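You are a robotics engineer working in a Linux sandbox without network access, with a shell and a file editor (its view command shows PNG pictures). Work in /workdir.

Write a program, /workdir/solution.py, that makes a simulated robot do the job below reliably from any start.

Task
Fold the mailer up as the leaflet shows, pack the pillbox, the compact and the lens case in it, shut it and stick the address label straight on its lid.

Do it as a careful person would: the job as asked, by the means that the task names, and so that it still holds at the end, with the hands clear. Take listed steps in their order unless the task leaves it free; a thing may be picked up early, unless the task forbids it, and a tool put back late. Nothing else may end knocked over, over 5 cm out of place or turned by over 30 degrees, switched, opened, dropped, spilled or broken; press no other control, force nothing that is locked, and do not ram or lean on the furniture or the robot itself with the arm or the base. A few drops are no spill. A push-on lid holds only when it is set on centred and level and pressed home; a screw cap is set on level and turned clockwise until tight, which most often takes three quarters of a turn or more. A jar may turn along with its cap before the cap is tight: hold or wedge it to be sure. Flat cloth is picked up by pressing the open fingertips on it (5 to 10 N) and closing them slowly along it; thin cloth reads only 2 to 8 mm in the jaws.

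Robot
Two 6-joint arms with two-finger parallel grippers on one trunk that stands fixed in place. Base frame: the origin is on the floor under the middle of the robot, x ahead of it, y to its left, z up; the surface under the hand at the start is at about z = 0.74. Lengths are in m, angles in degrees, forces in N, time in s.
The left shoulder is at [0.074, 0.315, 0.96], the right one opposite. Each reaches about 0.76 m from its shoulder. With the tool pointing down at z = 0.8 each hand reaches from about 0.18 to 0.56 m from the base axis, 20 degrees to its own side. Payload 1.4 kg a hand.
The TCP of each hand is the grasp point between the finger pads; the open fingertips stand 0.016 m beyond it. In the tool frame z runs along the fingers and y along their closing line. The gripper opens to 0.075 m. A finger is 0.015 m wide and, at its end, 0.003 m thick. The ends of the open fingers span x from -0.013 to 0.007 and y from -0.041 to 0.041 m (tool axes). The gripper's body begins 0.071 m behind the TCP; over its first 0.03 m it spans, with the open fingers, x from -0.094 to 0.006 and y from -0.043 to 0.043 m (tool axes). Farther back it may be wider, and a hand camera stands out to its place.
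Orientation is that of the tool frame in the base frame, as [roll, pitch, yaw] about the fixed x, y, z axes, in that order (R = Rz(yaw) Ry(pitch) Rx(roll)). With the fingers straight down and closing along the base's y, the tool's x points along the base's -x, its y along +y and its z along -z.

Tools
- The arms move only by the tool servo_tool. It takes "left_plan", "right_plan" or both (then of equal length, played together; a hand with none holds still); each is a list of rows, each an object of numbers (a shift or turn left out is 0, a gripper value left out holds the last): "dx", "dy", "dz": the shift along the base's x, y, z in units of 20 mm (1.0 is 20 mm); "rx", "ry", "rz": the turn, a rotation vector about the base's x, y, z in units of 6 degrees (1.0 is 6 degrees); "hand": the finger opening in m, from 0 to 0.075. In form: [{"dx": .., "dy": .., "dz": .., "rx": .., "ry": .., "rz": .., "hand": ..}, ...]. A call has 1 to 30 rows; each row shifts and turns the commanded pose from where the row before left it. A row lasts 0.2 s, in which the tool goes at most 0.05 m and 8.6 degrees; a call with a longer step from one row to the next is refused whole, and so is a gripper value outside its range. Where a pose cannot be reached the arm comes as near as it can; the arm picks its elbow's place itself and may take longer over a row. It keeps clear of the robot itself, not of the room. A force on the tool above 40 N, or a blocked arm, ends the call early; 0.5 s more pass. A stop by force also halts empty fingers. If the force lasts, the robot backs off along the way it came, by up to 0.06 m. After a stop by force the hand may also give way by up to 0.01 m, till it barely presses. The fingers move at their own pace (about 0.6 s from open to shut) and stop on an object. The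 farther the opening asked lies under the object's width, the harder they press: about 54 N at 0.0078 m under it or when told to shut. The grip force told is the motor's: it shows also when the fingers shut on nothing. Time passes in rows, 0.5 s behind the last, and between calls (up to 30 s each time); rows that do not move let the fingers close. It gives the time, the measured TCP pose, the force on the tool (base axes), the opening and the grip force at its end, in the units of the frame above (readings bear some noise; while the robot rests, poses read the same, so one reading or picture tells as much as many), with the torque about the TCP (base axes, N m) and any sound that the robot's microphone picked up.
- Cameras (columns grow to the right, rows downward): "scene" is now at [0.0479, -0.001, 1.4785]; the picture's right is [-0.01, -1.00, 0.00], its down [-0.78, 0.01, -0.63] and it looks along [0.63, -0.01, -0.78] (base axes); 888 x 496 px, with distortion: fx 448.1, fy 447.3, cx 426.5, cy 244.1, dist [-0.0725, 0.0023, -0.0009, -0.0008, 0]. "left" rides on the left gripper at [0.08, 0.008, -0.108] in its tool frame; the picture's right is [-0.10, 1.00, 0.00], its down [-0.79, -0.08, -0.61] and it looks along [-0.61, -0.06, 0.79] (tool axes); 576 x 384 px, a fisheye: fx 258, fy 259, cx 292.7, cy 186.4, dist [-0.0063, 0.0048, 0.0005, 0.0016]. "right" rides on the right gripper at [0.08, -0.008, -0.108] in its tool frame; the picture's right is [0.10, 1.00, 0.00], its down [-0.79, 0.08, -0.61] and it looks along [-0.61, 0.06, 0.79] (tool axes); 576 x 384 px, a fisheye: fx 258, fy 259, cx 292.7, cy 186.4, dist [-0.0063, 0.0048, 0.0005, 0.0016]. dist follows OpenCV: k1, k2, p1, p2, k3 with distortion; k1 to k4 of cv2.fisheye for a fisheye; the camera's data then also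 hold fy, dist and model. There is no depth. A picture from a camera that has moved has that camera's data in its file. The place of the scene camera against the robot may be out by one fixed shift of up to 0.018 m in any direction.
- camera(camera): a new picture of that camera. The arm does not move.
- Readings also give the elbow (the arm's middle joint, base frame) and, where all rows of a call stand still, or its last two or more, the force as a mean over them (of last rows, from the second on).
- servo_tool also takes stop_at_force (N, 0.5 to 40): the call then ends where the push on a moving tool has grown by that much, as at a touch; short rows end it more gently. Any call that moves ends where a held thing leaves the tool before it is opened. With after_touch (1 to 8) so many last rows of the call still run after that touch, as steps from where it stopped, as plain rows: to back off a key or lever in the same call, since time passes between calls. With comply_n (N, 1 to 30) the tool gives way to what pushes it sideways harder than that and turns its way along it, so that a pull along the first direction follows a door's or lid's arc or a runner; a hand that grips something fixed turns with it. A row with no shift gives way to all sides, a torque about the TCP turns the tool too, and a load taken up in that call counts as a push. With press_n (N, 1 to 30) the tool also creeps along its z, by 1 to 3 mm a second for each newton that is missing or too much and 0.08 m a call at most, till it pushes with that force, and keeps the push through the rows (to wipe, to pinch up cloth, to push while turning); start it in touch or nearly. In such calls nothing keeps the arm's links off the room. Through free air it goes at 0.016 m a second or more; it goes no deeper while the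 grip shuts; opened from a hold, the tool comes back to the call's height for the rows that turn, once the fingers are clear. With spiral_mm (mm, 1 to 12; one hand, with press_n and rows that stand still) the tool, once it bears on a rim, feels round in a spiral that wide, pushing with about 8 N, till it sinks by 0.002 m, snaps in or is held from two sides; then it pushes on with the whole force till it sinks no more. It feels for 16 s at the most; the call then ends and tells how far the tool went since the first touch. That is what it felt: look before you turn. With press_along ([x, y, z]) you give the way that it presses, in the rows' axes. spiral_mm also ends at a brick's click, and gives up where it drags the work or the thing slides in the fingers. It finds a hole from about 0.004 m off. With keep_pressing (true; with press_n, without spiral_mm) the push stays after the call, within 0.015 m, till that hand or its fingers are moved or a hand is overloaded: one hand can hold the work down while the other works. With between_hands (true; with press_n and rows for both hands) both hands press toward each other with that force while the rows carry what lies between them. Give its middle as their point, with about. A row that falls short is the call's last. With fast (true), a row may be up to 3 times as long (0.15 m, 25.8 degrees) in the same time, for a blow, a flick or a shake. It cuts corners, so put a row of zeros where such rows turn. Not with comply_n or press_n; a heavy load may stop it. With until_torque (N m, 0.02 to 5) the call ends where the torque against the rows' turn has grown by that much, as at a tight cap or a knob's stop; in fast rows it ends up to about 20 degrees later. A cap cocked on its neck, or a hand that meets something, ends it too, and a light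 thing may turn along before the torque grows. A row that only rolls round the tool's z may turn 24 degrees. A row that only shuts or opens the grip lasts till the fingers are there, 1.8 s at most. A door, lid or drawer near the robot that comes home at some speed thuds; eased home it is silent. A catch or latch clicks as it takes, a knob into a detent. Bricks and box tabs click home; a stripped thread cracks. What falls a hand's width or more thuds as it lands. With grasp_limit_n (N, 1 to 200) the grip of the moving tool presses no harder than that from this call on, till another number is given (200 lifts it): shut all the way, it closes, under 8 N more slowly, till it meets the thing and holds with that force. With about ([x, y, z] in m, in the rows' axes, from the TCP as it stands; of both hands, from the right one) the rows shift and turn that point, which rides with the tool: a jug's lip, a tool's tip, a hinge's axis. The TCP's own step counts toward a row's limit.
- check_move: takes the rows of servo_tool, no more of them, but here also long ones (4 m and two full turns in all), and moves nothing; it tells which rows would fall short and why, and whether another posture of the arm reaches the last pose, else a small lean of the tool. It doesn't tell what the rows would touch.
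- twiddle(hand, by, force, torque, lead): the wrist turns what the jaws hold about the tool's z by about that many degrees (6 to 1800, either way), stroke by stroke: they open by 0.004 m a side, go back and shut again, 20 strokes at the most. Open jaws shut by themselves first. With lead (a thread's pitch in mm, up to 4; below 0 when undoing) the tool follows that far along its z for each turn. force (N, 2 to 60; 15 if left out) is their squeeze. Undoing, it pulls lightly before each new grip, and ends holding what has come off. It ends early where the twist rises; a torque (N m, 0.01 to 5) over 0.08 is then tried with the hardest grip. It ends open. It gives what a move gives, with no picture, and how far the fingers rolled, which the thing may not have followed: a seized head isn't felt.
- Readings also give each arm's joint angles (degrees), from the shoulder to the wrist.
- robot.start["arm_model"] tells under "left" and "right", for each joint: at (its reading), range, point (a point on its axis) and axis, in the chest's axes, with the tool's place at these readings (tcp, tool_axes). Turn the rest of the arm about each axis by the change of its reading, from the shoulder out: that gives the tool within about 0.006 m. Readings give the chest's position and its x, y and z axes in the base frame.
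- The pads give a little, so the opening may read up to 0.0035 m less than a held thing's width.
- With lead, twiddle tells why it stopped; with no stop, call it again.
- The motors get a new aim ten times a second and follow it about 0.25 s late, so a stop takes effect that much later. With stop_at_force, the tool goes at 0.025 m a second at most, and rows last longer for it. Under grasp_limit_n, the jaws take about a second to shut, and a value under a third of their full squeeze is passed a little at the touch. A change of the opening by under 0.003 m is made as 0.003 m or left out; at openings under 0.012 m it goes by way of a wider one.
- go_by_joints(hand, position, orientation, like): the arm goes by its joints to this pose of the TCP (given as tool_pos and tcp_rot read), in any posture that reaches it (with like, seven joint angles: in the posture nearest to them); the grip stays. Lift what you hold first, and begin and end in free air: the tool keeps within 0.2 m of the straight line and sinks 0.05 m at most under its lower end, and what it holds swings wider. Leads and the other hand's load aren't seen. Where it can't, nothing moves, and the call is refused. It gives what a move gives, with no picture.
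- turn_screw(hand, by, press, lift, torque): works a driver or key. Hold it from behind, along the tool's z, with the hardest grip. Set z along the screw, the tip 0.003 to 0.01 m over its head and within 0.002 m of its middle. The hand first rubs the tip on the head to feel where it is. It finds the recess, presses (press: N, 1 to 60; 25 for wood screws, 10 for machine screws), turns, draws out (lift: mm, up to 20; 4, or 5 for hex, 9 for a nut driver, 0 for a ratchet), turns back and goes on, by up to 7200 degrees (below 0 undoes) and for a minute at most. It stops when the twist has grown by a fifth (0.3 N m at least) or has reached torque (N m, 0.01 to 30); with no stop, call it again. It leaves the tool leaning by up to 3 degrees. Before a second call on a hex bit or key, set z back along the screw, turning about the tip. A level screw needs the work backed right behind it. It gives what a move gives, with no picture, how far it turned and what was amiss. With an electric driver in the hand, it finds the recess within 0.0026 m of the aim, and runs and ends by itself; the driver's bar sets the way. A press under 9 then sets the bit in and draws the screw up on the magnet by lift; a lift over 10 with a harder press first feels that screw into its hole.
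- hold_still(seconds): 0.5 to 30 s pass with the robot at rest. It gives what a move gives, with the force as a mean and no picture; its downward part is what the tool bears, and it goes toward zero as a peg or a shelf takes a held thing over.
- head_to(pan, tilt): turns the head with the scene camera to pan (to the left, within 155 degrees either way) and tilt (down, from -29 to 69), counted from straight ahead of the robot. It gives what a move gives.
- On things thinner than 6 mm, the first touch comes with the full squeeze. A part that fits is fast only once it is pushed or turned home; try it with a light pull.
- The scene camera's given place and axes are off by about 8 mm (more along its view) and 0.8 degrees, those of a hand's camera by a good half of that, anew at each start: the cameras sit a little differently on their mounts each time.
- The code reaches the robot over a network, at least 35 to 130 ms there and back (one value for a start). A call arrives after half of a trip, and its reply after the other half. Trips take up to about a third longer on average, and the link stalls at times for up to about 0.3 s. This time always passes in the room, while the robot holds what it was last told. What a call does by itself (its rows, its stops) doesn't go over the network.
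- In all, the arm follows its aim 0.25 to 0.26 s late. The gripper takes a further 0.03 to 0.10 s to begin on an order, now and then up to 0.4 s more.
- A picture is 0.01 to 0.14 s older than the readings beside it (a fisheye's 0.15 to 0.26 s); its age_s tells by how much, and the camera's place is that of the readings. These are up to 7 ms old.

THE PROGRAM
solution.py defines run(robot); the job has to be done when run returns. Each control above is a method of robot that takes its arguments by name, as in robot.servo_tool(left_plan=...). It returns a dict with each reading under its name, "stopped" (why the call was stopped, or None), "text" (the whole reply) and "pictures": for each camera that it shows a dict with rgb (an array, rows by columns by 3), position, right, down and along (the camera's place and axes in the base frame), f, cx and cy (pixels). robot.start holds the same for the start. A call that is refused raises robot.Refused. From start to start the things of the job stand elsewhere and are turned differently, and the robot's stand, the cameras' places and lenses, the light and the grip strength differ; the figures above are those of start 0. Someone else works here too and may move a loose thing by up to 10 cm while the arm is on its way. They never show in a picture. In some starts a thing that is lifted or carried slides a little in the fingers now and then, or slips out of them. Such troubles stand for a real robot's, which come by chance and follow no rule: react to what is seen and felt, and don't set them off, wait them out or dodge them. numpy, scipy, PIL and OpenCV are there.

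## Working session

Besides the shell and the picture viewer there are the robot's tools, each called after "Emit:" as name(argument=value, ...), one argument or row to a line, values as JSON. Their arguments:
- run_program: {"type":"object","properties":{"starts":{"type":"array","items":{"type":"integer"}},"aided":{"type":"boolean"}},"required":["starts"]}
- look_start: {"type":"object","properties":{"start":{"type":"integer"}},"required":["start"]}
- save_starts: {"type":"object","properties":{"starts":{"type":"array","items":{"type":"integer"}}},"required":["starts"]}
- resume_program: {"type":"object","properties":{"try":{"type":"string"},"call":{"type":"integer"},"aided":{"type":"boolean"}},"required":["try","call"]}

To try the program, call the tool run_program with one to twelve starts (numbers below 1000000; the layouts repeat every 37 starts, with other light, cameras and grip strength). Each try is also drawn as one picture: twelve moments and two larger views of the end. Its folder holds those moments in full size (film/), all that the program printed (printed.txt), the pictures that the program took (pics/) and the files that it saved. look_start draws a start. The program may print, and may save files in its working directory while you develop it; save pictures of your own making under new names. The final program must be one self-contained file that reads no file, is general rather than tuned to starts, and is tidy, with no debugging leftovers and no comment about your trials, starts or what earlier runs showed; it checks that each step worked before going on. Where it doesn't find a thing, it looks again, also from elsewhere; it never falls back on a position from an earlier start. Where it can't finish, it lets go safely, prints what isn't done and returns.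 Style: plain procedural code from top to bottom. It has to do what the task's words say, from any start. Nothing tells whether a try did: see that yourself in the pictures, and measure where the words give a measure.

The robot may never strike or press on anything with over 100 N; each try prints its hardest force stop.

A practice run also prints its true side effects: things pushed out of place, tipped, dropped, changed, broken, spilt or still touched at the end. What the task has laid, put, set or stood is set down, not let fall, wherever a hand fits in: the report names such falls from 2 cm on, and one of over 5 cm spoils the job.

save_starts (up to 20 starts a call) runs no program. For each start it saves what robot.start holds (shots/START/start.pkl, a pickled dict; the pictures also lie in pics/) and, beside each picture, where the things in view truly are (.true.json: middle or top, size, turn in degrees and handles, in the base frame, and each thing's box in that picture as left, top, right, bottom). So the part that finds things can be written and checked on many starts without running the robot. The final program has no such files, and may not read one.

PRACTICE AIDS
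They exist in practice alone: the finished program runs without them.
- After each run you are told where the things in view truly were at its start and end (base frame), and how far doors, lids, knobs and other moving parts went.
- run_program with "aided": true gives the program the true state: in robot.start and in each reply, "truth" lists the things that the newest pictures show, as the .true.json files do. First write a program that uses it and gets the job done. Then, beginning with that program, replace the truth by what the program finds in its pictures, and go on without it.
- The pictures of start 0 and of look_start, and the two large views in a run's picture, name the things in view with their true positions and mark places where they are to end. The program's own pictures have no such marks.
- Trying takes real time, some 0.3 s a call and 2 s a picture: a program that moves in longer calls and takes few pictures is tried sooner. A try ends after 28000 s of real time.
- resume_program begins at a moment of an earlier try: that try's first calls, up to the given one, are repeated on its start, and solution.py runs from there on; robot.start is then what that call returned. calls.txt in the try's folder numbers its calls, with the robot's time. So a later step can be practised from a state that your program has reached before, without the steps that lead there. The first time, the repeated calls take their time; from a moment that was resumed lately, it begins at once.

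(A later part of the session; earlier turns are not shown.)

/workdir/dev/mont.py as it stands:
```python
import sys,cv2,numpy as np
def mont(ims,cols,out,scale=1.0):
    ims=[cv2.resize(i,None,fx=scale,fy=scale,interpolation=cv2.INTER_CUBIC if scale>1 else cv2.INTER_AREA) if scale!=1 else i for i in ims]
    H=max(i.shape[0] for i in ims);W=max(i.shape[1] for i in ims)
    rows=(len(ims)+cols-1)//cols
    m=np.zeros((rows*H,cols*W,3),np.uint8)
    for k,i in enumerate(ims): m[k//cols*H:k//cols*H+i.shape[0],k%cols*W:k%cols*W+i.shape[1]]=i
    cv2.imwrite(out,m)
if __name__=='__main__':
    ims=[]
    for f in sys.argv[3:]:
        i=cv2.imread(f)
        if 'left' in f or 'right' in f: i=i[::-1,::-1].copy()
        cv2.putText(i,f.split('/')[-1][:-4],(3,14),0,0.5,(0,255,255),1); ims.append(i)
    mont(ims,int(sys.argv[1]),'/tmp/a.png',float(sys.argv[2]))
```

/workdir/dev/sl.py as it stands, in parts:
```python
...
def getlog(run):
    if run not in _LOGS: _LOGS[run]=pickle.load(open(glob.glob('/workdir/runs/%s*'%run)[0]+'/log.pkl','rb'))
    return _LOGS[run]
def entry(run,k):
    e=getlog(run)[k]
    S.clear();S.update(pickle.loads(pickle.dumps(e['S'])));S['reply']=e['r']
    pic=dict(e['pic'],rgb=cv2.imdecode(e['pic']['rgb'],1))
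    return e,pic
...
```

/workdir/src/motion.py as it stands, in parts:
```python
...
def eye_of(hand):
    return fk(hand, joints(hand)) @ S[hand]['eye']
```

```bash
cd /workdir && cat src/pack.py src/main.py && cat dev/sl.py
```

```text
# For each thing: its length and width, its place in the mailer, and the hand's heading there with its roll on
# the way in and at the floor.
PACKING = {'pillbox': (0.098, 0.032, (0.022, 0.0), 90, -16, -16), 'compact': (0.056, 0.056, (-0.008, 0.03), 180, -6, -6),
           'lens case': (0.062, 0.03, (-0.012, -0.031), 90, -10, -2)}
PADS = (0.002, 0, 0)


def in_mailer(T):
    return outside(T[:3, 3], S['box'], 0.113, 0.16) < 0


def best_grip(name, T, others, like=None):
    """The hand's pose on a thing, the breadth that it takes, its pitch, and whether it can go into the mailer so.
    Its camera keeps clear of the lid, and its fingers of the others, each an oblong as (pose, length, breadth).
    With like, a pose that is turned little from that one is preferred."""
    length, breadth = PACKING[name][:2]
    base = T[2, 3] - STANDS[name][0]
    turns = {'pillbox': (0, 180), 'lens case': (0, 90, 180, 270), 'compact': range(0, 360, 15)}[name]
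    found = []
    for turn, pitch, roll in itertools.product(turns, (26, 20, 32, 38, 42), (0, 4, -4, 8, -8, 13, -13)):
        lengthwise = name == 'lens case' and turn % 180 > 0
        size = length if lengthwise else breadth
        half = min(size + 0.024, WIDE) / 2
        z = base + 0.0045 + 0.7 * half * abs(math.sin(math.radians(roll)))
        G = pose((*T[:2, 3], z), yaw_of(T) + turn, pitch, roll, PADS)
        fingers = apply(G, list(itertools.product((-0.012, 0.007), (-half - 0.008, half + 0.008), (0,))))
        from_lid = outside(apply(G, (0.085, 0, -0.125)), S['box'] @ planar(0.0565, 0), 0.07, 0.34)
        free = min(0.01, from_lid, *(outside(fingers, *other) for other in others))
        direct = pitch <= 32 and abs(roll) <= 4 and not lengthwise
        cost = abs(pitch - 26) / 12 + abs(roll) / 6 + 2 * (not direct) - 200 * free + abs((yaw_of(T) + turn) % 360 - 170) / 150
        if like is not None:
            cost += np.linalg.norm(rotvec((inv(like) @ G)[:3, :3]))
        if reach_margin('left', [G, up(G, 0.06)]) > 0.04:
            found.append((cost, G, size, pitch, direct))
    if not found:
        raise Failed('the %s is out of reach' % name)
    return min(found, key=lambda grip: grip[0])[1:]


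def holding(size):
    return size - 0.009 < width('left') < size + 0.005


def in_line(T, point):
    """A pose brought onto the left camera's line of sight to a point. A flat view tells a thing's bearing well,
    but not how far away it is or how it is turned."""
    ray = eye_of('left')[:3, 3] - point
    return frame(T[:3, :3], point + ray * max((T[:2, 3] - point[:2]) @ ray[:2], 0) / (ray[:2] @ ray[:2]))


def pick_up(name, T, others):
    """Take a thing with the left hand, and turn the hand away from the lid's wing. Gives the grip's figures."""
    G, size, pitch, _ = best_grip(name, T, others)
    opening = min(size + 0.024, WIDE)
    over = max((moved(G, -back, 0, 0.13) for back in (0, 0.03, 0.06)), key=lambda P: min(reach_margin('left', [P]), 0.1))
    move(0.18, left=[(over, opening), up(G, 0.05)])
    settle('left', within=0.002, tries=2)
    seen, sure = locate(picture('left'), eye_of('left'), name, T[:2, 3], 0.03, ' close by', yaw_of(T))
    note('hover', name, '%.2f' % sure, (seen - T)[:3, 3] * 1000, '%.1f' % yaw_of(inv(T) @ seen))  #dev
    if sure < 1 or np.linalg.norm(seen[:2, 3] - T[:2, 3]) > 0.025:
        raise Failed('the %s was moved' % name)
    if pitch > 38:
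        seen = in_line(T, seen[:3, 3])
        note('in line', (seen - T)[:3, 3] * 1000)  #dev
    G, size, pitch, direct = best_grip(name, seen, others, G)
    move(left=[(up(G, 0.05), min(size + 0.024, WIDE)), up(G, 0.022)])
    settle('left')
    move(0.05, left=G)
    for _ in range(2):
        note('down', (where('left') - G)[:3, 3] * 1000)  #dev
        if where('left')[2, 3] > G[2, 3] + 0.002:
            make_up('left')
            stay('left', 2)
    note('down', (where('left') - G)[:3, 3] * 1000)  #dev
    stay('left', 2, 0.0, grasp_limit_n=15)
    unload('left')
    note('gripped', name, width('left'), pitch, direct)  #dev
    if not holding(size):
        raise Failed('the %s was missed' % name)
    S['load'] = inv(G) @ up(seen, -STANDS[name][0])
    S['fallen'].discard(name)
    x, y, _ = local('left')[:3, 3]
    move(0.1, left=[up(G, 0.04), S['box'] @ pose((0.75 * x, max(y, 0.18 + 0.45 * x), 0.052), 160, pitch, 0, PADS)])
    return size, pitch, direct


def let_go(opening):
    """Press what the left hand holds lightly on what is under it, and open."""
    move(0.04, left=(wanted('left'), None, (0, 0, -2)))
    move(rest=2, options=dict(grasp_limit_n=200), left=(None, min(opening, WIDE), NO_PUSH))
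    S['load'] = None


def set_aside():
    """Set what the left hand holds down on the table beside the mailer, lying as it is easiest to take."""
    def grip(turn):
        return S['box'] @ frame(rz(math.radians(turn)), (-0.02, 0.17, TABLE - FLOOR)) @ inv(S['load'])

    G = min((grip(turn) for turn in (0, 180)), key=lambda G: abs(yaw_of(G) % 360 - 135))
    move(0.1, left=[up(G, 0.045), up(G, 0.02)])
    settle('left')
    move(0.04, left=G)
    let_go(width('left') + 0.016)
    lift_off('left')


def put_in(name, size, pitch):
    length, _, (x, y), heading, roll_in, roll = PACKING[name]
    tilt = math.radians(max(pitch - 28, 0))

    def at(z, roll, x=x, y=y):
        return pose((x, y, 0.0065 + z + length / 2 * tilt), heading, min(pitch, 28), roll, PADS)

    def carry(*keys):
        play('left', keys, 0.1)
        if not holding(size):
            S['load'] = None
            S['fallen'].add(name)
            raise Failed('the %s has slipped from the fingers' % name)

    beside = pose((-0.03, 0.175, 0.05), 160, pitch, 0, PADS)
    carry(beside)
    if has_moved():
        carry(beside)
    carry(pose((-0.03, 0.16, 0.088), 150, pitch, 0, PADS), at(0.08, roll_in), at(0.05, roll_in))
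    carry(at(0.02, (roll_in + roll) / 2))
    settle('left')
    peek('held', 'left')  #dev
    for slack in (0.006, 0.011, 0.016):
        play('left', [at(0, roll)], 0.04)
        let_go(size + slack)
        play('left', [at(0.02, (roll_in + roll) / 2), at(0.045, roll_in)], 0.1, 2)
        stay('left', 2, 0.0, grasp_limit_n=15)
        note('empty', width('left'))  #dev
        if width('left') < 0.005:
            break
    else:
        raise Failed('the %s stays in the fingers' % name)
    if name == 'pillbox':
        play('left', [at(0.035, 0, -0.024), at(0.002, 0, -0.024), at(0.002, -4, -0.004),
                      (at(0.002, -16, 0.018), None, (1, 0, 0)), (at(0.014, -5, 0.0), None, NO_PUSH), at(0.045, 0, 0.0)])
    play('left', [up(local('left'), 0.055), pose((-0.04, 0.17, 0.13), 140, 20)], 0.12, grasp_limit_n=200)


def pack(name):
    """Put a thing into the mailer. One that can only be taken awkwardly is first set down nearer."""
    for _ in range(4):
        park('left')
        look(free={'lid': (-15, 15)})
        put_back()
        T, sure = find(picture('scene'), S['scene'], name, TABLE + CARD, S['box'][:2, 3], 0.06, ' in the mailer')
        if sure > 1 and in_mailer(T):
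            note('packed', name, '%.2f' % sure, (inv(S['box']) @ T)[:2, 3] * 1000, '%.0f' % yaw_of(inv(S['box']) @ T))  #dev
            return
        later = list(PACKING)[list(PACKING).index(name) + 1:]
        spot('left', 'board', name, *later)
        if in_mailer(S[name]):
            return
        others = [(S['box'], 0.14, 0.21)] + [(S[other], *PACKING[other][:2]) for other in later]
        size, pitch, direct = pick_up(name, S[name], others)
        if direct:
            put_in(name, size, pitch)
        else:
            set_aside()
    raise Failed('the %s is not in the mailer' % name)


def back_off(hand):
    """Open the hand and take it up and away; where the robot's body or the other arm is in the way, first aside."""
    for aside in ((0, 0, 0), (0.03, 0, 0.015), (0, 0.03 * SIDE[hand], 0.015)):
        relax(hand, min(width(hand) + 0.02, WIDE))
        T = moved(wanted(hand), *aside)
        rise = np.clip(0.95 - T[2, 3], 0.04, 0.11)
        ways = [up(T, rise), moved(T, -0.03, 0, rise), T @ frame(None, (0, 0, -rise))]
        with contextlib.suppress(Failed):
            move(0.18, 0, **{hand: T})
            move(0.08, **{hand: max(ways, key=lambda way: min(reach_margin(hand, [blend(T, way, 0.5), way]), 0.02))})
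            aim_at(hand, wanted(hand))
            return park(hand)
    raise Failed('the %s hand is stuck' % hand)


def retreat():
    """Let go safely of whatever is held, and bring both hands back, the higher one first."""
    hands = sorted(SIDE, key=lambda hand: -where(hand)[2, 3])
    moves = [set_aside] * (S.get('load') is not None) + [partial(back_off, hand) for hand in hands]
    for _ in range(2):
        for act in moves[:]:
            with contextlib.suppress(Failed, S['robot'].Refused):
                act()
                moves.remove(act)


def attempt(step, free=None, tries=5):
    """Do a step. Where it fails, stand back, look at how the mailer and its free flaps are now, and try again."""
    for left in range(tries, 0, -1):
        try:
            return step()
        except (Failed, S['robot'].Refused) as trouble:
            note('TROUBLE', trouble)  #dev
            peek('trouble')  #dev
            retreat()
            if left == 1:
                raise
            if free is not None:
                look(free=free)


def job():
    """The steps in their order: what each is, how it is done, and which flaps it may leave anywhere within a range."""
    walls = {'front': (-3, 115), 'back': (-3, 95)}
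    steps = [('finding the blank', get_bearings, None), ('finding the board and the feeder', find_stands, {}),
             ('laying the blank square', lay_square, {}), ('raising the back wall', fold_back, walls),
             ('raising the front wall', fold_front, walls)]
    for hand in ('right', 'left'):
        name = hand + ' inner'
        steps.append(('lifting the %s side' % hand, partial(pry_up, hand, INNER, name, 32), {name: (-3, 75)}))
    for hand in ('left', 'right'):
        ears = {'%s %s ear' % (hand, wall): (-60, 120) for wall in walls}
        steps.append(('folding the %s ears in' % hand, partial(fold_ears, hand), {**walls, **ears}))
    for hand, step in (('right', fold_first_side), ('left', fold_second_side)):
        side = {hand + ' outer': (-3, 93), hand + ' inner': (0, 100)}
        steps.append(('locking the %s side wall' % hand, partial(lock_side, hand, step), {**side, **walls}))
    steps += [('packing the ' + name, partial(pack, name), {}) for name in PACKING]
    lid = {'lid': (-15, 93), 'tuck': (-20, 100)}
    steps += [('folding the %s wing in' % hand, partial(fold_wing, hand), lid) for hand in SIDE]
    return steps + [('shutting the lid', shut, lid), ('sticking the label on', stick_label, {})]


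def run(robot):
    begin(robot)
    steps = job()
    steps = resume(robot, steps)  #dev
    for k, (name, step, free) in enumerate(steps):
        checkpoint(name)  #dev
        try:
            attempt(step, free)
        except (Failed, robot.Refused) as trouble:
            print('Stopped at %s: %s.' % (name, trouble))
            print('Not done: %s.' % ', '.join(name for name, _, _ in steps[k:]))
            finish()  #dev
            return
    finish()  #dev
    print('The mailer is packed, shut and labelled.')
    for name in sorted(S['fallen']):
        print('Not done: setting the %s down. It slipped from the fingers and lies in the mailer as it fell.' % name)
# dev only: load the src modules
import sys,pickle,json,glob,time
sys.path.append('/workdir/dev')
from mont import mont
ORDER=['kin','cam','model','tips','motion','flat','card','things','look','erect','pack','shut','label','main']
import os
for _f in ORDER:
    if os.path.exists(f'/workdir/src/{_f}.py'): exec(compile(open(f'/workdir/src/{_f}.py').read(),f'/workdir/src/{_f}.py','exec'))
np.set_printoptions(precision=1,suppress=True,linewidth=200)
LAY=pickle.load(open('/workdir/dev/lay.pkl','rb'))
def note(*a): pass
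class R: pass
def start(i):
    r=R();r.start=pickle.load(open('/workdir/shots/%d/start.pkl'%i,'rb'));begin(r);return r.start['pictures']['scene']
_LOGS={}
def getlog(run):
    if run not in _LOGS: _LOGS[run]=pickle.load(open(glob.glob('/workdir/runs/%s*'%run)[0]+'/log.pkl','rb'))
    return _LOGS[run]
def entry(run,k):
    e=getlog(run)[k]
    S.clear();S.update(pickle.loads(pickle.dumps(e['S'])));S['reply']=e['r']
    pic=dict(e['pic'],rgb=cv2.imdecode(e['pic']['rgb'],1))
    return e,pic
def truth_of(e,name):
    for t in e['truth'] or []:
        if t['name']==name:
            T=frame(rz(math.radians(t['yaw']+90*(name in('mailer','address label')))),t['centre']);T[:3,3]+=e['shift'];return T
def draw_edges(pic,C,B,angles,scale=3,crop=(330,170,620,400)):
    im=cv2.resize(pic['rgb'],None,fx=scale,fy=scale,interpolation=cv2.INTER_CUBIC)
    P=card_edges(angles,apply(inv(B),C[:3,3]))[0]
    for u in project(pic,C,apply(B,P)): cv2.circle(im,tuple(np.round((u+0.5)*scale-0.5).astype(int)),1,(255,0,0),-1)
    x0,y0,x1,y1=[c*scale for c in crop];return im[y0:y1,x0:x1]
```

```bash
cd /workdir && cat src/label.py && grep -n "spotted\|close by" runs/132_start1210/log.txt | head -40
```

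```text
LID_TOP = 0.0645
LABEL_Y = -0.018
NEAR_RIGHT_HAND = up(planar(0.42, -0.1), FLOOR)


def pinch(heading, pitch, lean, x=0.0, z=0.0, gap=0.0):
    """In the label's axes: the hand leaning back from its free end, with the foremost corner of the lower fingertip
    at x and z from where it pinches."""
    s, corner = 1 if heading > 180 else -1, -0.013 if pitch < 0 else 0.007
    return pose((x - 0.028, -s * (corner + 0.003), z), heading, pitch, s * lean, (corner, s * gap / 2, 0))


def peel_keys(L, heading, pitch, lean):
    """Down before the label's free end, under it, shut on it, and up."""
    rows = (((-12, -0.034, 0.05, 0.04), (-3, -0.034, 0.012, 0.04), (0, -0.034, -0.013, 0.04)), ((0, -0.002, -0.013, 0.04),),
            ((0, -0.001, -0.005, 0.018), (0, 0, 0, 0.0)), ((0, 0.005, 0.02, 0.0), (0, 0.015, 0.045, 0.0), (-8, 0.02, 0.1, 0.0)))
    return [[(L @ pinch(heading, pitch, lean + more, x, z, gap), gap) for more, x, z, gap in part] for part in rows]


def lay_key(B, held, slope, z=0.0, x=0.0, gap=0.0):
    """The hand, which has the pose held on the label, with the label's far end on the lid and the rest of it rising
    at a slope."""
    edge = apply(held, [(-0.013, 0, 0), (0.007, 0, 0)])[:, 0].max()
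    a, length = math.radians(slope), 0.045 - edge
    chord = length * (1 - 0.07 * (1 - slope / 49) ** 2)
    tilt = frame(ry(math.pi / 4), (0.0485 + x - chord * math.cos(a), LABEL_Y, LID_TOP + z + length * math.sin(a)))
    return B @ tilt @ frame(None, (-edge, 0, gap / 2)) @ held, gap


def best_pinch(L):
    """The heading, pitch and lean with which the right hand reaches the label on the feeder, and where the mailer
    has to stand for the hand to lay the label on."""
    ways = [(270, pitch) for pitch in (-10, 0, -18, 10)] + [(90, -22), (90, -30)]
    choices = itertools.product(enumerate(ways), enumerate((45, 38, 31)), enumerate((S['box'], NEAR_RIGHT_HAND)))
    for (_, way), (_, lean), (_, B) in sorted(choices, key=lambda c: c[0][0] + 1.5 * c[1][0] + 2.2 * c[2][0]):
        poses = [T for part in peel_keys(L, *way, lean) for T, _ in part]
        wrists = np.array([apply(T, (-0.044, 0, -0.182))[:2] for T in poses])
        laying = [lay_key(B, pinch(*way, 90), *row)[0] for row in ((49, 0.06), (3, 0, -0.045))]
        if (reach_margin('right', poses) > 0.05 and reach_margin('right', laying) > 0.09
                and np.linalg.norm(wrists - (0.06, -0.3), axis=1).min() > 0.16 and passable('right', poses)):
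            note('pinch', way, lean, B is NEAR_RIGHT_HAND)  #dev
            return (*way, lean), B
    raise Failed('the label is out of reach')


def shove(B):
    """Push the shut mailer to the right with both fingertips of the left hand."""
    T = pose((0, 0.102, 0.022), 90, 32)
    approach('left', [(moved(T, 0, 0.04, 0.1), 0.07), moved(T, 0, 0.015)])
    play('left', [T])
    S['box'] = B
    play('left', [T, moved(T, 0, 0.02)], 0.08)
    play('left', [moved(T, 0, 0.06, 0.1)], 0.15)
    park('left')
    look()


def peel_label():
    """Peel the label off the feeder with the right hand. Gives the hand's pose on the label."""
    spot('right', 'label')
    L = S['label']
    views = [moved(pose(L[:3, 3], heading, pitch), -0.02, 0, 0.075) for pitch in (20, 32, 42, 5) for heading in (200, 180)]
    view = max(views, key=lambda T: min(reach_margin('right', [T, up(T, 0.04)]), 0.1))
    move(0.18, right=[(up(view, 0.04), WIDE), view])
    settle('right', within=0.002, tries=2)
    way, B = best_pinch(L)
    if B is NEAR_RIGHT_HAND:
        shove(B)
    seen, sure = locate(picture('right'), eye_of('right'), 'label', L[:2, 3], 0.03)
    note('hover label %.2f' % sure, (seen - L)[:3, 3] * 1000, '%.1f' % yaw_of(inv(L) @ seen), miss(seen, 'address label'))  #dev
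    if sure < 1 or np.linalg.norm(seen[:2, 3] - L[:2, 3]) > 0.025:
        raise Failed('the feeder was moved')
    down, under, close, off = peel_keys(seen, *way)
    move(right=down)
    settle('right')
    move(0.03, right=under)
    settle('right', tries=2)
    peek('under', 'right')  #dev
    move(0.02, 3, dict(grasp_limit_n=200), right=close)
    squeeze('right')
    move(0.03, right=off)
    left_over = locate(picture('right'), eye_of('right'), 'label', seen[:2, 3], 0.015)[1]
    note('peeled', width('right'), '%.2f' % left_over)  #dev
    if width('right') < 0.00015 and left_over > 0.75 * sure:
        raise Failed('the label was missed')
    S['peeled'] = True
    return pinch(*way[:2], 90)


def lay_label(held):
    """Touch the hanging label's far end to the lid, lay the rest down toward the robot, and slip the fingers off it."""
    has_moved()
    at = partial(lay_key, S['box'], held)
    move(right=[at(49, 0.06), at(49, 0.02)])
    settle('right')
    peek('over')  #dev
    move(0.03, 2, right=[at(slope) for slope in (47, 38, 28, 18, 8, 3)])
    way_in = [pose((0.03, 0.22, 0.14), 110, 35), pose((0.045, 0.11, 0.11), 75, 50)]
    play('left', [(way_in[0], 0.0), way_in[1]], 0.15)
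    hold('left', pose((0.033, LABEL_Y + 0.006, LID_TOP + 0.001), 70, 52, 0, PADS), 8, 0.03)
    peek('pressed')  #dev
    move(0.03, 2, right=[at(3, gap=0.012)])
    move(0.03, right=[at(3, 0.001, -0.02, 0.012), at(3, 0.001, -0.045, 0.012)])
    lift_off('left', 0.03)
    play('left', way_in[::-1], 0.15)
    park('left')
    move(right=[at(3, 0.06, -0.05, 0.012)])
    park('right')


def label_on_lid():
    """The label's pose in the mailer's axes, or None if it is not on the lid. A lid that has come up is first pressed home."""
    look(free={'lid': (70, 93), 'tuck': (85, 110)})
    if S['angles']['lid'] < 86:
        shut()
    base = FLOOR + LID_TOP - STANDS['label'][0]
    T, sure = find(picture('scene'), S['scene'], 'label', base, S['box'][:2, 3], 0.06, ' on the lid')
    note('on lid %.2f' % sure, (inv(S['box']) @ T)[:2, 3] * 1000, '%.1f' % yaw_of(inv(S['box']) @ T), miss(T, 'address label'))  #dev
    if 'label' in DEV.get('blind', ()): sure = 0  #dev
    if sure < 2:
        hand = 'left' if S['box'][1, 3] > 0 else 'right'
        play(hand, [(pose((0.05, 0.0, 0.14), 170, 25), WIDE)], 0.18, 3)
        nearer = find(picture(hand), eye_of(hand), 'label', base, S['box'][:2, 3], 0.06, ' on the lid')
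        T, sure = max((T, sure), nearer, key=lambda seen: seen[1])
        note('on lid close by %.2f' % sure, (inv(S['box']) @ T)[:2, 3] * 1000, '%.1f' % yaw_of(inv(S['box']) @ T), miss(T, 'address label'))  #dev
        park(hand)
    return inv(S['box']) @ T if sure > 1 else None


def press_label(L):
    """Press the label on all along, with both fingertips."""
    hand = 'left' if (S['box'] @ L)[1, 3] > 0 else 'right'
    for along, high in ((0.034, 0.05), (0.012, 0.01), (-0.01, 0.01), (-0.032, 0.01)):
        x, y, _ = apply(L, (along, 0, 0))
        T = pose((np.clip(x, -0.045, 0.045), y * SIDE[hand], LID_TOP + 0.001), 180, 25, 0, PADS)
        move(**{hand: (up(wanted(hand), 0.01), None, NO_PUSH)})
        play(hand, [(up(T, high), 0.036), up(T, 0.008)], 0.15)
        play(hand, [T, (None, None, (0, 0, -12))], 0.04, 3)
    ease_off(hand)
    park(hand)


def stick_label():
    park('left', 'right')
    if not S.get('peeled') or label_on_lid() is None:
        lay_label(peel_label())
    L = label_on_lid()
    if L is None:
        raise Failed('the label is not on the lid')
    press_label(L)
    L = label_on_lid()
    if L is None or abs(yaw_of(L)) > 10:
        raise Failed('the label is not straight on the lid')
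12:55/97 spot board close by 0.00 [424. 194. 750.] 37 err [ -21.5 -252.9] -35
13:57/100 spot board close by 1.24 [503. 462. 750.] -16 err [57.5 15.1] -88
15:61/106 spot label close by 0.50 [ 559. -222.  815.] -96 err [77.5 78.1] -86
16:63/108 spot label close by 1.84 [ 473. -307.  815.] -10 err [-8.5 -6.9] 0
159:483/948 spot board close by 0.00 [496. 194. 750.] -20 err [  50.5 -252.9] 88
160:485/951 spot board close by 1.24 [502. 463. 750.] -16 err [56.5 16.1] -88
163:488/957 spot pillbox close by 0.30 [768. 168. 758.] 80 err [ 403.5 -304.9] 8
164:490/960 spot pillbox close by 1.16 [491. 434. 768.] -82 err [126.5 -38.9] 26
166:493/965 spot compact close by 0.01 [647. 446. 757.] 0 err [206.5  -1.9] -72
167:495/968 spot compact close by 3.28 [439. 451. 767.] 0 err [-1.5  3.1] -72
169:498/973 spot lens case close by 0.35 [786. 199. 757.] 8 err [ 269.5 -224.9] -63
170:500/976 spot lens case close by 3.22 [517. 427. 767.] -111 err [0.5 3.1] -2
176:524/1010 spot board close by 0.00 [424. 194. 750.] -96 err [ -21.5 -252.9] 12
177:526/1012 spot board close by 1.24 [505. 471. 750.] -16 err [59.5 24.1] -88
180:529/1018 spot pillbox close by 0.24 [768. 168. 758.] 78 err [ 403.5 -304.9] 6
181:531/1021 spot pillbox close by 1.19 [490. 441. 768.] -82 err [125.5 -31.9] 26
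183:534/1026 spot compact close by 0.00 [607. 445. 757.] 0 err [166.5  -2.9] -72
184:536/1028 spot compact close by 3.35 [438. 451. 767.] 0 err [-2.5  3.1] -72
186:539/1034 spot lens case close by 0.36 [632. 296. 757.] 98 err [ 115.5 -127.9] 26
187:541/1037 spot lens case close by 3.18 [515. 427. 767.] -110 err [-1.5  3.1] -2
193:565/1071 spot board close by 0.00 [577. 416. 750.] -24 err [131.5 -30.9] 84
194:567/1074 spot board close by 1.29 [493. 433. 750.] 69 err [ 47.5 -13.9] -3
197:570/1080 spot pillbox close by 0.20 [768. 168. 758.] 84 err [ 403.5 -304.9] 12
198:572/1082 spot pillbox close by 1.09 [492. 440. 768.] -85 err [127.5 -32.9] 23
200:575/1087 spot compact close by 0.00 [604. 419. 767.] 0 err [163.5 -28.9] -72
201:577/1090 spot compact close by 3.31 [438. 451. 767.] 0 err [-2.5  3.1] -72
203:580/1095 spot lens case close by 0.35 [776. 189. 757.] 136 err [ 259.5 -234.9] 64
204:582/1098 spot lens case close by 3.16 [516. 426. 767.] -112 err [-0.5  2.1] -4
210:606/1132 spot board close by 0.00 [487. 317. 750.] -16 err [  41.5 -129.9] -88
211:608/1135 spot board close by 1.32 [489. 435. 750.] 69 err [ 43.5 -11.9] -3
214:611/1141 spot pillbox close by 0.22 [799. 181. 758.] -22 err [ 434.5 -291.9] 86
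215:613/1144 spot pillbox close by 1.17 [492. 434. 768.] -85 err [127.5 -38.9] 23
217:616/1149 spot compact close by 0.00 [641. 445. 757.] 0 err [200.5  -2.9] -72
218:618/1151 spot compact close by 3.40 [438. 451. 767.] 0 err [-2.5  3.1] -72
220:621/1156 spot lens case close by 0.32 [573. 262. 757.] 98 err [  56.5 -161.9] 26
221:623/1159 spot lens case close by 3.17 [516. 426. 767.] -111 err [-0.5  2.1] -2
227:646/1192 spot board close by 0.00 [491. 196. 750.] -30 err [  45.5 -250.9] 78
228:648/1195 spot board close by 1.24 [506. 474. 750.] -16 err [60.5 27.1] -88
231:651/1201 spot pillbox close by 0.26 [767. 168. 758.] 86 err [ 402.5 -304.9] 14
232:653/1204 spot pillbox close by 1.23 [492. 434. 768.] -84 err [127.5 -38.9] 24
```

```bash
cd /workdir && cat > /tmp/v.py <<'E'
exec(open('/workdir/dev/sl.py').read())
ims=[]
for k in (163,164):
    e,pic=entry('132_start1210',k)
    ims.append(pic['rgb'])
from PIL import Image
Image.fromarray(np.hstack(ims)).save('/tmp/a.png')
E
python3 /tmp/v.py; cat src/cam.py; sed -n 1,172p src/dbg.py
```

```text
def cam_pose(pic):
    R = np.array([pic['right'], pic['down'], pic['along']], float).T
    u, _, vt = np.linalg.svd(R)
    return frame(u @ vt, pic['position'])


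def lens(pic, P):
    """Pixels of points that are given in the camera's axes."""
    P = np.asarray(P, float)
    k = pic['dist']
    if pic['model'] == 'fisheye':
        r = np.hypot(P[..., 0], P[..., 1]) + 1e-9
        t = np.arctan2(r, P[..., 2])
        t2 = t * t
        d = t * (1 + t2 * (k[0] + t2 * (k[1] + t2 * (k[2] + t2 * k[3])))) / r
        x, y = P[..., 0] * d, P[..., 1] * d
    else:
        z = np.maximum(P[..., 2], 1e-3)
        a, b = P[..., 0] / z, P[..., 1] / z
        r2 = np.minimum(a * a + b * b, 3.0)
        d = 1 + r2 * (k[0] + r2 * (k[1] + r2 * k[4]))
        x = a * d + 2 * k[2] * a * b + k[3] * (r2 + 2 * a * a)
        y = b * d + k[2] * (r2 + 2 * b * b) + 2 * k[3] * a * b
    return np.stack([pic['f'] * x + pic['cx'], pic['fy'] * y + pic['cy']], -1)


def project(pic, C, pts):
    return lens(pic, apply(inv(C), pts))


def sample(img, uv):
    uv = np.asarray(uv, np.float32)
    return cv2.remap(img, uv[..., 0], uv[..., 1], cv2.INTER_LINEAR, borderMode=cv2.BORDER_CONSTANT)


import pickle, glob, os, time
np.set_printoptions(precision=1, suppress=True, linewidth=200)
LOG, SEEN, DEV = [], {}, dict(truth=None, shift=np.zeros(3), calls=0, stop=None, peek=True)
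SHORT = {'front wall': 'front', 'back wall': 'back', 'lid': 'lid', 'tuck flap': 'tuck'}
for _s in SIDE:
    for _a, _b in (('front ear', 'front ear'), ('back ear', 'back ear'), ('lid wing', 'wing'), ('outer wall', 'outer'), ('wall top', 'top'), ('inner wall', 'inner')):
        SHORT[_s + ' ' + _a] = _s + ' ' + _b


def tiny(name):
    return ''.join(w[0] for w in name.split()) if ' ' in name else name


class Spy:
    def __init__(self, robot):
        self.robot, self.start, self.Refused = robot, robot.start, robot.Refused

    def __getattr__(self, name):
        def call(**k):
            r = getattr(self.robot, name)(**k)
            DEV['calls'] += 1
            DEV['t'] = r.get('t', DEV.get('t', 0))
            if name == 'camera':
                DEV['truth'] = r.get('truth')
            return r
        return call


def note(*a):
    with open('log.txt', 'a') as f:
        print('%d/%.0f' % (DEV['calls'], DEV.get('t', 0)), *a, file=f)


def state():
    return pickle.loads(pickle.dumps({k: v for k, v in S.items() if k not in ('robot', 'reply')}))


def true_pose(name):
    for t in DEV['truth'] or []:
        if t['name'] == name:
            return frame(rz(math.radians(t['yaw'] + 90 * (name in ('mailer', 'address label')))), t['centre']), t['tilt']
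    return None, None


def true_angles():
    return {SHORT[t['name'][7:]]: t['now'] for t in DEV['truth'] or [] if t['name'][7:] in SHORT and 'now' in t}


def keep(camera, pic, tag=''):
    small = dict(pic, rgb=cv2.imencode('.png', pic['rgb'])[1])
    LOG.append(dict(cam=camera, tag=tag, pic=small, r={k: v for k, v in S['reply'].items() if k not in ('pictures', 'text', 'truth')},
                    S=state(), truth=DEV['truth'], shift=DEV['shift'], call=DEV['calls']))
    out = ['%s=%.0f' % (tiny(k), v) for k, v in true_angles().items() if abs(v - SEEN.get(k, 0)) > 2.5 and not SEEN.update({k: v})]
    T, tilt = true_pose('mailer')
    if T is not None:
        w = np.r_[T[:2, 3] * 1000, (yaw_of(T) + 90) % 180 - 90, tilt]
        if np.abs(w - SEEN.get('box', 0)).max() > 1.5:
            SEEN['box'] = w
            out.append('box %.0f %.0f %.0f tilt %.0f' % tuple(w))
    if tag and 'box' in S:
        for name in ('address label',):
            L, tilt = true_pose(name)
            if L is not None and T is not None and L[1, 3] > T[1, 3] - 0.1:
                D = inv(T) @ L
                out.append('label %s yaw %.0f tilt %d' % (D[:3, 3] * 1000, (yaw_of(D) + 90) % 180 - 90, tilt))
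    if out or tag:
        note('  pic', len(LOG) - 1, camera, tag, '|', *out)


def peek(tag, camera='scene'):
    if DEV['peek']:
        keep(camera, S['robot'].camera(camera=camera)['pictures'][camera], tag)


def calibrated():
    T, _ = true_pose('mailer')
    if T is not None:
        DEV['shift'] = (S['box'] - T)[:3, 3] * (1, 1, 0)
        note('shift', DEV['shift'] * 1000, 'yaw %.1f' % ((yaw_of(inv(T) @ S['box']) + 90) % 180 - 90))


def miss(T, name):
    G, _ = true_pose(name)
    if G is None:
        return ''
    return 'err %s %.0f' % ((T[:2, 3] - G[:2, 3] - DEV['shift'][:2]) * 1000, (yaw_of(inv(G) @ T) + 90) % 180 - 90)


def looked(B, found, free, fit, near):
    A = true_angles()
    note('look', len(LOG) - 1, 'q', *['%.2f' % q for q in near], miss(B, 'mailer'), *['%s=%.0f(%s)' % (tiny(k), found[k], '%.0f' % A[k] if k in A else '') for k in free])


def spotted(full, T, score):
    name = full.replace(' close by', '').replace(' in glare', '')
    note('spot', full, '%.2f' % score, T[:3, 3] * 1000, '%.0f' % yaw_of(T), miss(T, {'label': 'address label', 'board': 'lost property board'}.get(name, name)))


def said(r):
    for l in r['text'].split('\n'):
        if l.strip() and not l.startswith(('left_', 'right_', 't:', 'chest', 'head')) and 'joints allow' not in l and 'stops so far' not in l:
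            note('SAID', l[:200])


def tell(tag, hand, camera=None):
    A = {}
    if DEV['peek']:
        c = camera or hand
        pic = S['robot'].camera(camera=c)['pictures'][c]
        A = true_angles()
        SEEN.update(A)
        keep(c, pic)
        LOG[-1]['tag'] = tag
    r, B = S['reply'], inv(S['box'])
    D = where(hand) @ inv(wanted(hand))
    keys = DEV.get('show') or [hand + k for k in (' outer', ' top', ' inner')]
    note('>>', len(LOG) - 1, tag, hand, 'at', (B @ where(hand))[:3, 3] * 1000, 'off', B[:3, :3] @ (where(hand) - wanted(hand))[:3, 3] * 1000, 'rot', B[:3, :3] @ np.degrees(rotvec(D[:3, :3])), 'Fz', r[hand + '_ft_force'][2], 'g', r[hand + '_gripper_width'], r[hand + '_grip_force'], [A.get(k) for k in keys])


def checkpoint(name):
    S['reply'] = S['robot'].hold_still(seconds=0.5)
    pickle.dump((name, state(), DEV, SEEN, S['reply']['t'], S['reply']['left_tool_pos']), open('state_%d.pkl' % DEV['calls'], 'wb'))
    pickle.dump(LOG, open('log.pkl', 'wb'))
    note('=====', name, time.strftime('%H:%M:%S'))
    if name == DEV['stop']:
        finish()
        raise SystemExit


def resume(robot, steps):
    S['robot'] = Spy(robot)
    if robot.start['t'] < 1:
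        if DEV.get('some') and round(robot.start['left_tool_pos'][0] * 1e4) % DEV['some'] == 0:
            DEV['blind'] = ('pillbox', 'compact', 'lens case', 'label', 'board')
            note('BLIND')
        return steps
    for f in [f for p in (DEV['from'] if isinstance(DEV['from'], list) else [DEV['from']]) for f in glob.glob('/workdir/runs/%s*/state_%d.pkl' % p)]:
        name, old, dev, seen, t, pos = pickle.load(open(f, 'rb'))
        if DEV.get('force') or abs(t - robot.start['t']) < 5 and np.abs(np.subtract(pos, robot.start['left_tool_pos'])).max() < 0.003:
            S.update(old)
            S.setdefault('astray', set())
            S['angles'].update({'back': 90, 'lid': 0} if name.startswith(('folding the left wing', 'folding the right wing')) else {})
            S.setdefault('place', (0.42, work_place()) if 'label' in S else None)
            DEV.update(shift=dev['shift'], calls=dev['calls'])
            SEEN.update(seen)
            note('resumed', f)
            if DEV.get('force'):
                for hand in SIDE:
                    aim_at(hand, wanted(hand))
                look(free=DEV['force'])
            return steps[[s[0] for s in steps].index(name):]
    raise SystemExit('no state')


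def finish():
    peek('end')
    note('END', time.strftime('%H:%M:%S'))
    pickle.dump(LOG, open('log.pkl', 'wb'))


def clearance(hand, path):
    if hand == 'right' and 'label' in S and 'board' in S:
        best = []
        for q, _, _ in path:
            T = to_tip(fk(hand, q))
            for k, (p, r) in enumerate((((0.085, 0, -0.125), 0.018), ((0, 0, 0), 0.003), ((-0.094, 0.043, -0.087), 0), ((-0.094, -0.043, -0.087), 0), ((0.006, 0.043, -0.087), 0), ((0.006, -0.043, -0.087), 0))):
                p = apply(T, p)
                best.append((round(1000 * (max(room(p)[1], p[2] - 0.815) - r)), k))
        if min(best)[0] < 8:
            note('NEAR FEEDER', min(best))Traceback (most recent call last):
  File "/tmp/v.py", line 4, in <module>
    e,pic=entry('132_start1210',k)
          ~~~~~^^^^^^^^^^^^^^^^^^^
  File "<string>", line 20, in entry
IndexError: list index out of range
```

View /tmp/a.png

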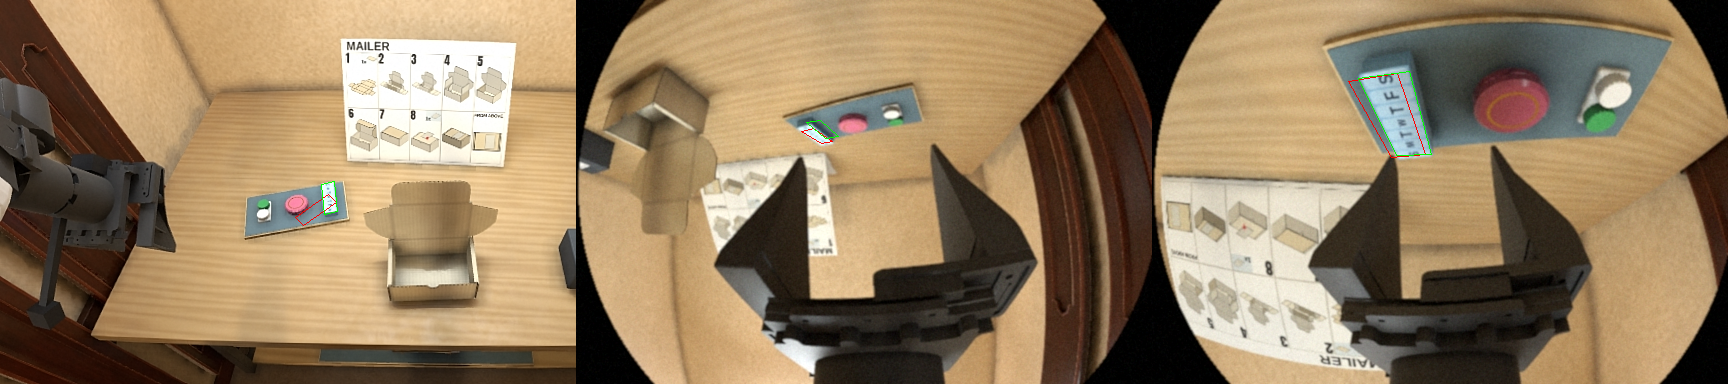

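```bash
cd /workdir && cat > /tmp/v.py <<'E'
exec(open('/workdir/dev/sl.py').read())
L=getlog('132_start1210')
print([(k,e['cam'],e['call']) for k,e in enumerate(L) if 480<=e['call']<=502 or 54<e['call']<64])
ks=[k for k,e in enumerate(L) if e['call'] in (488,490,61,63)]
ims=[]
for k in ks:
    e,pic=entry('132_start1210',k)
    ims.append(pic['rgb']); print(k, eye_of(e['cam'])[:3,3]*1000, eye_of(e['cam'])[:3,2]*100)
from PIL import Image
Image.fromarray(np.vstack([np.hstack(ims[:2]),np.hstack(ims[2:])])).save('/tmp/a.png')
E
python3 /tmp/v.py
```

```text
[(17, 'left', 55), (18, 'left', 57), (19, 'scene', 59), (20, 'right', 61), (21, 'right', 63), (49, 'scene', 480), (50, 'scene', 481), (51, 'left', 483), (52, 'left', 485), (53, 'left', 488), (54, 'left', 490), (55, 'left', 493), (56, 'left', 495), (57, 'left', 498), (58, 'left', 500)]
20 [ 467.9 -370.   996.3] [ 92.2   5.8 -38.2]
21 [ 287.  -398.6 1001.3] [ 92.8   5.6 -36.9]
53 [470.9 383.4 986.1] [ 92.3  -5.4 -38.1]
54 [293.2 412.1 987.4] [ 92.7  -5.2 -37.3]
```

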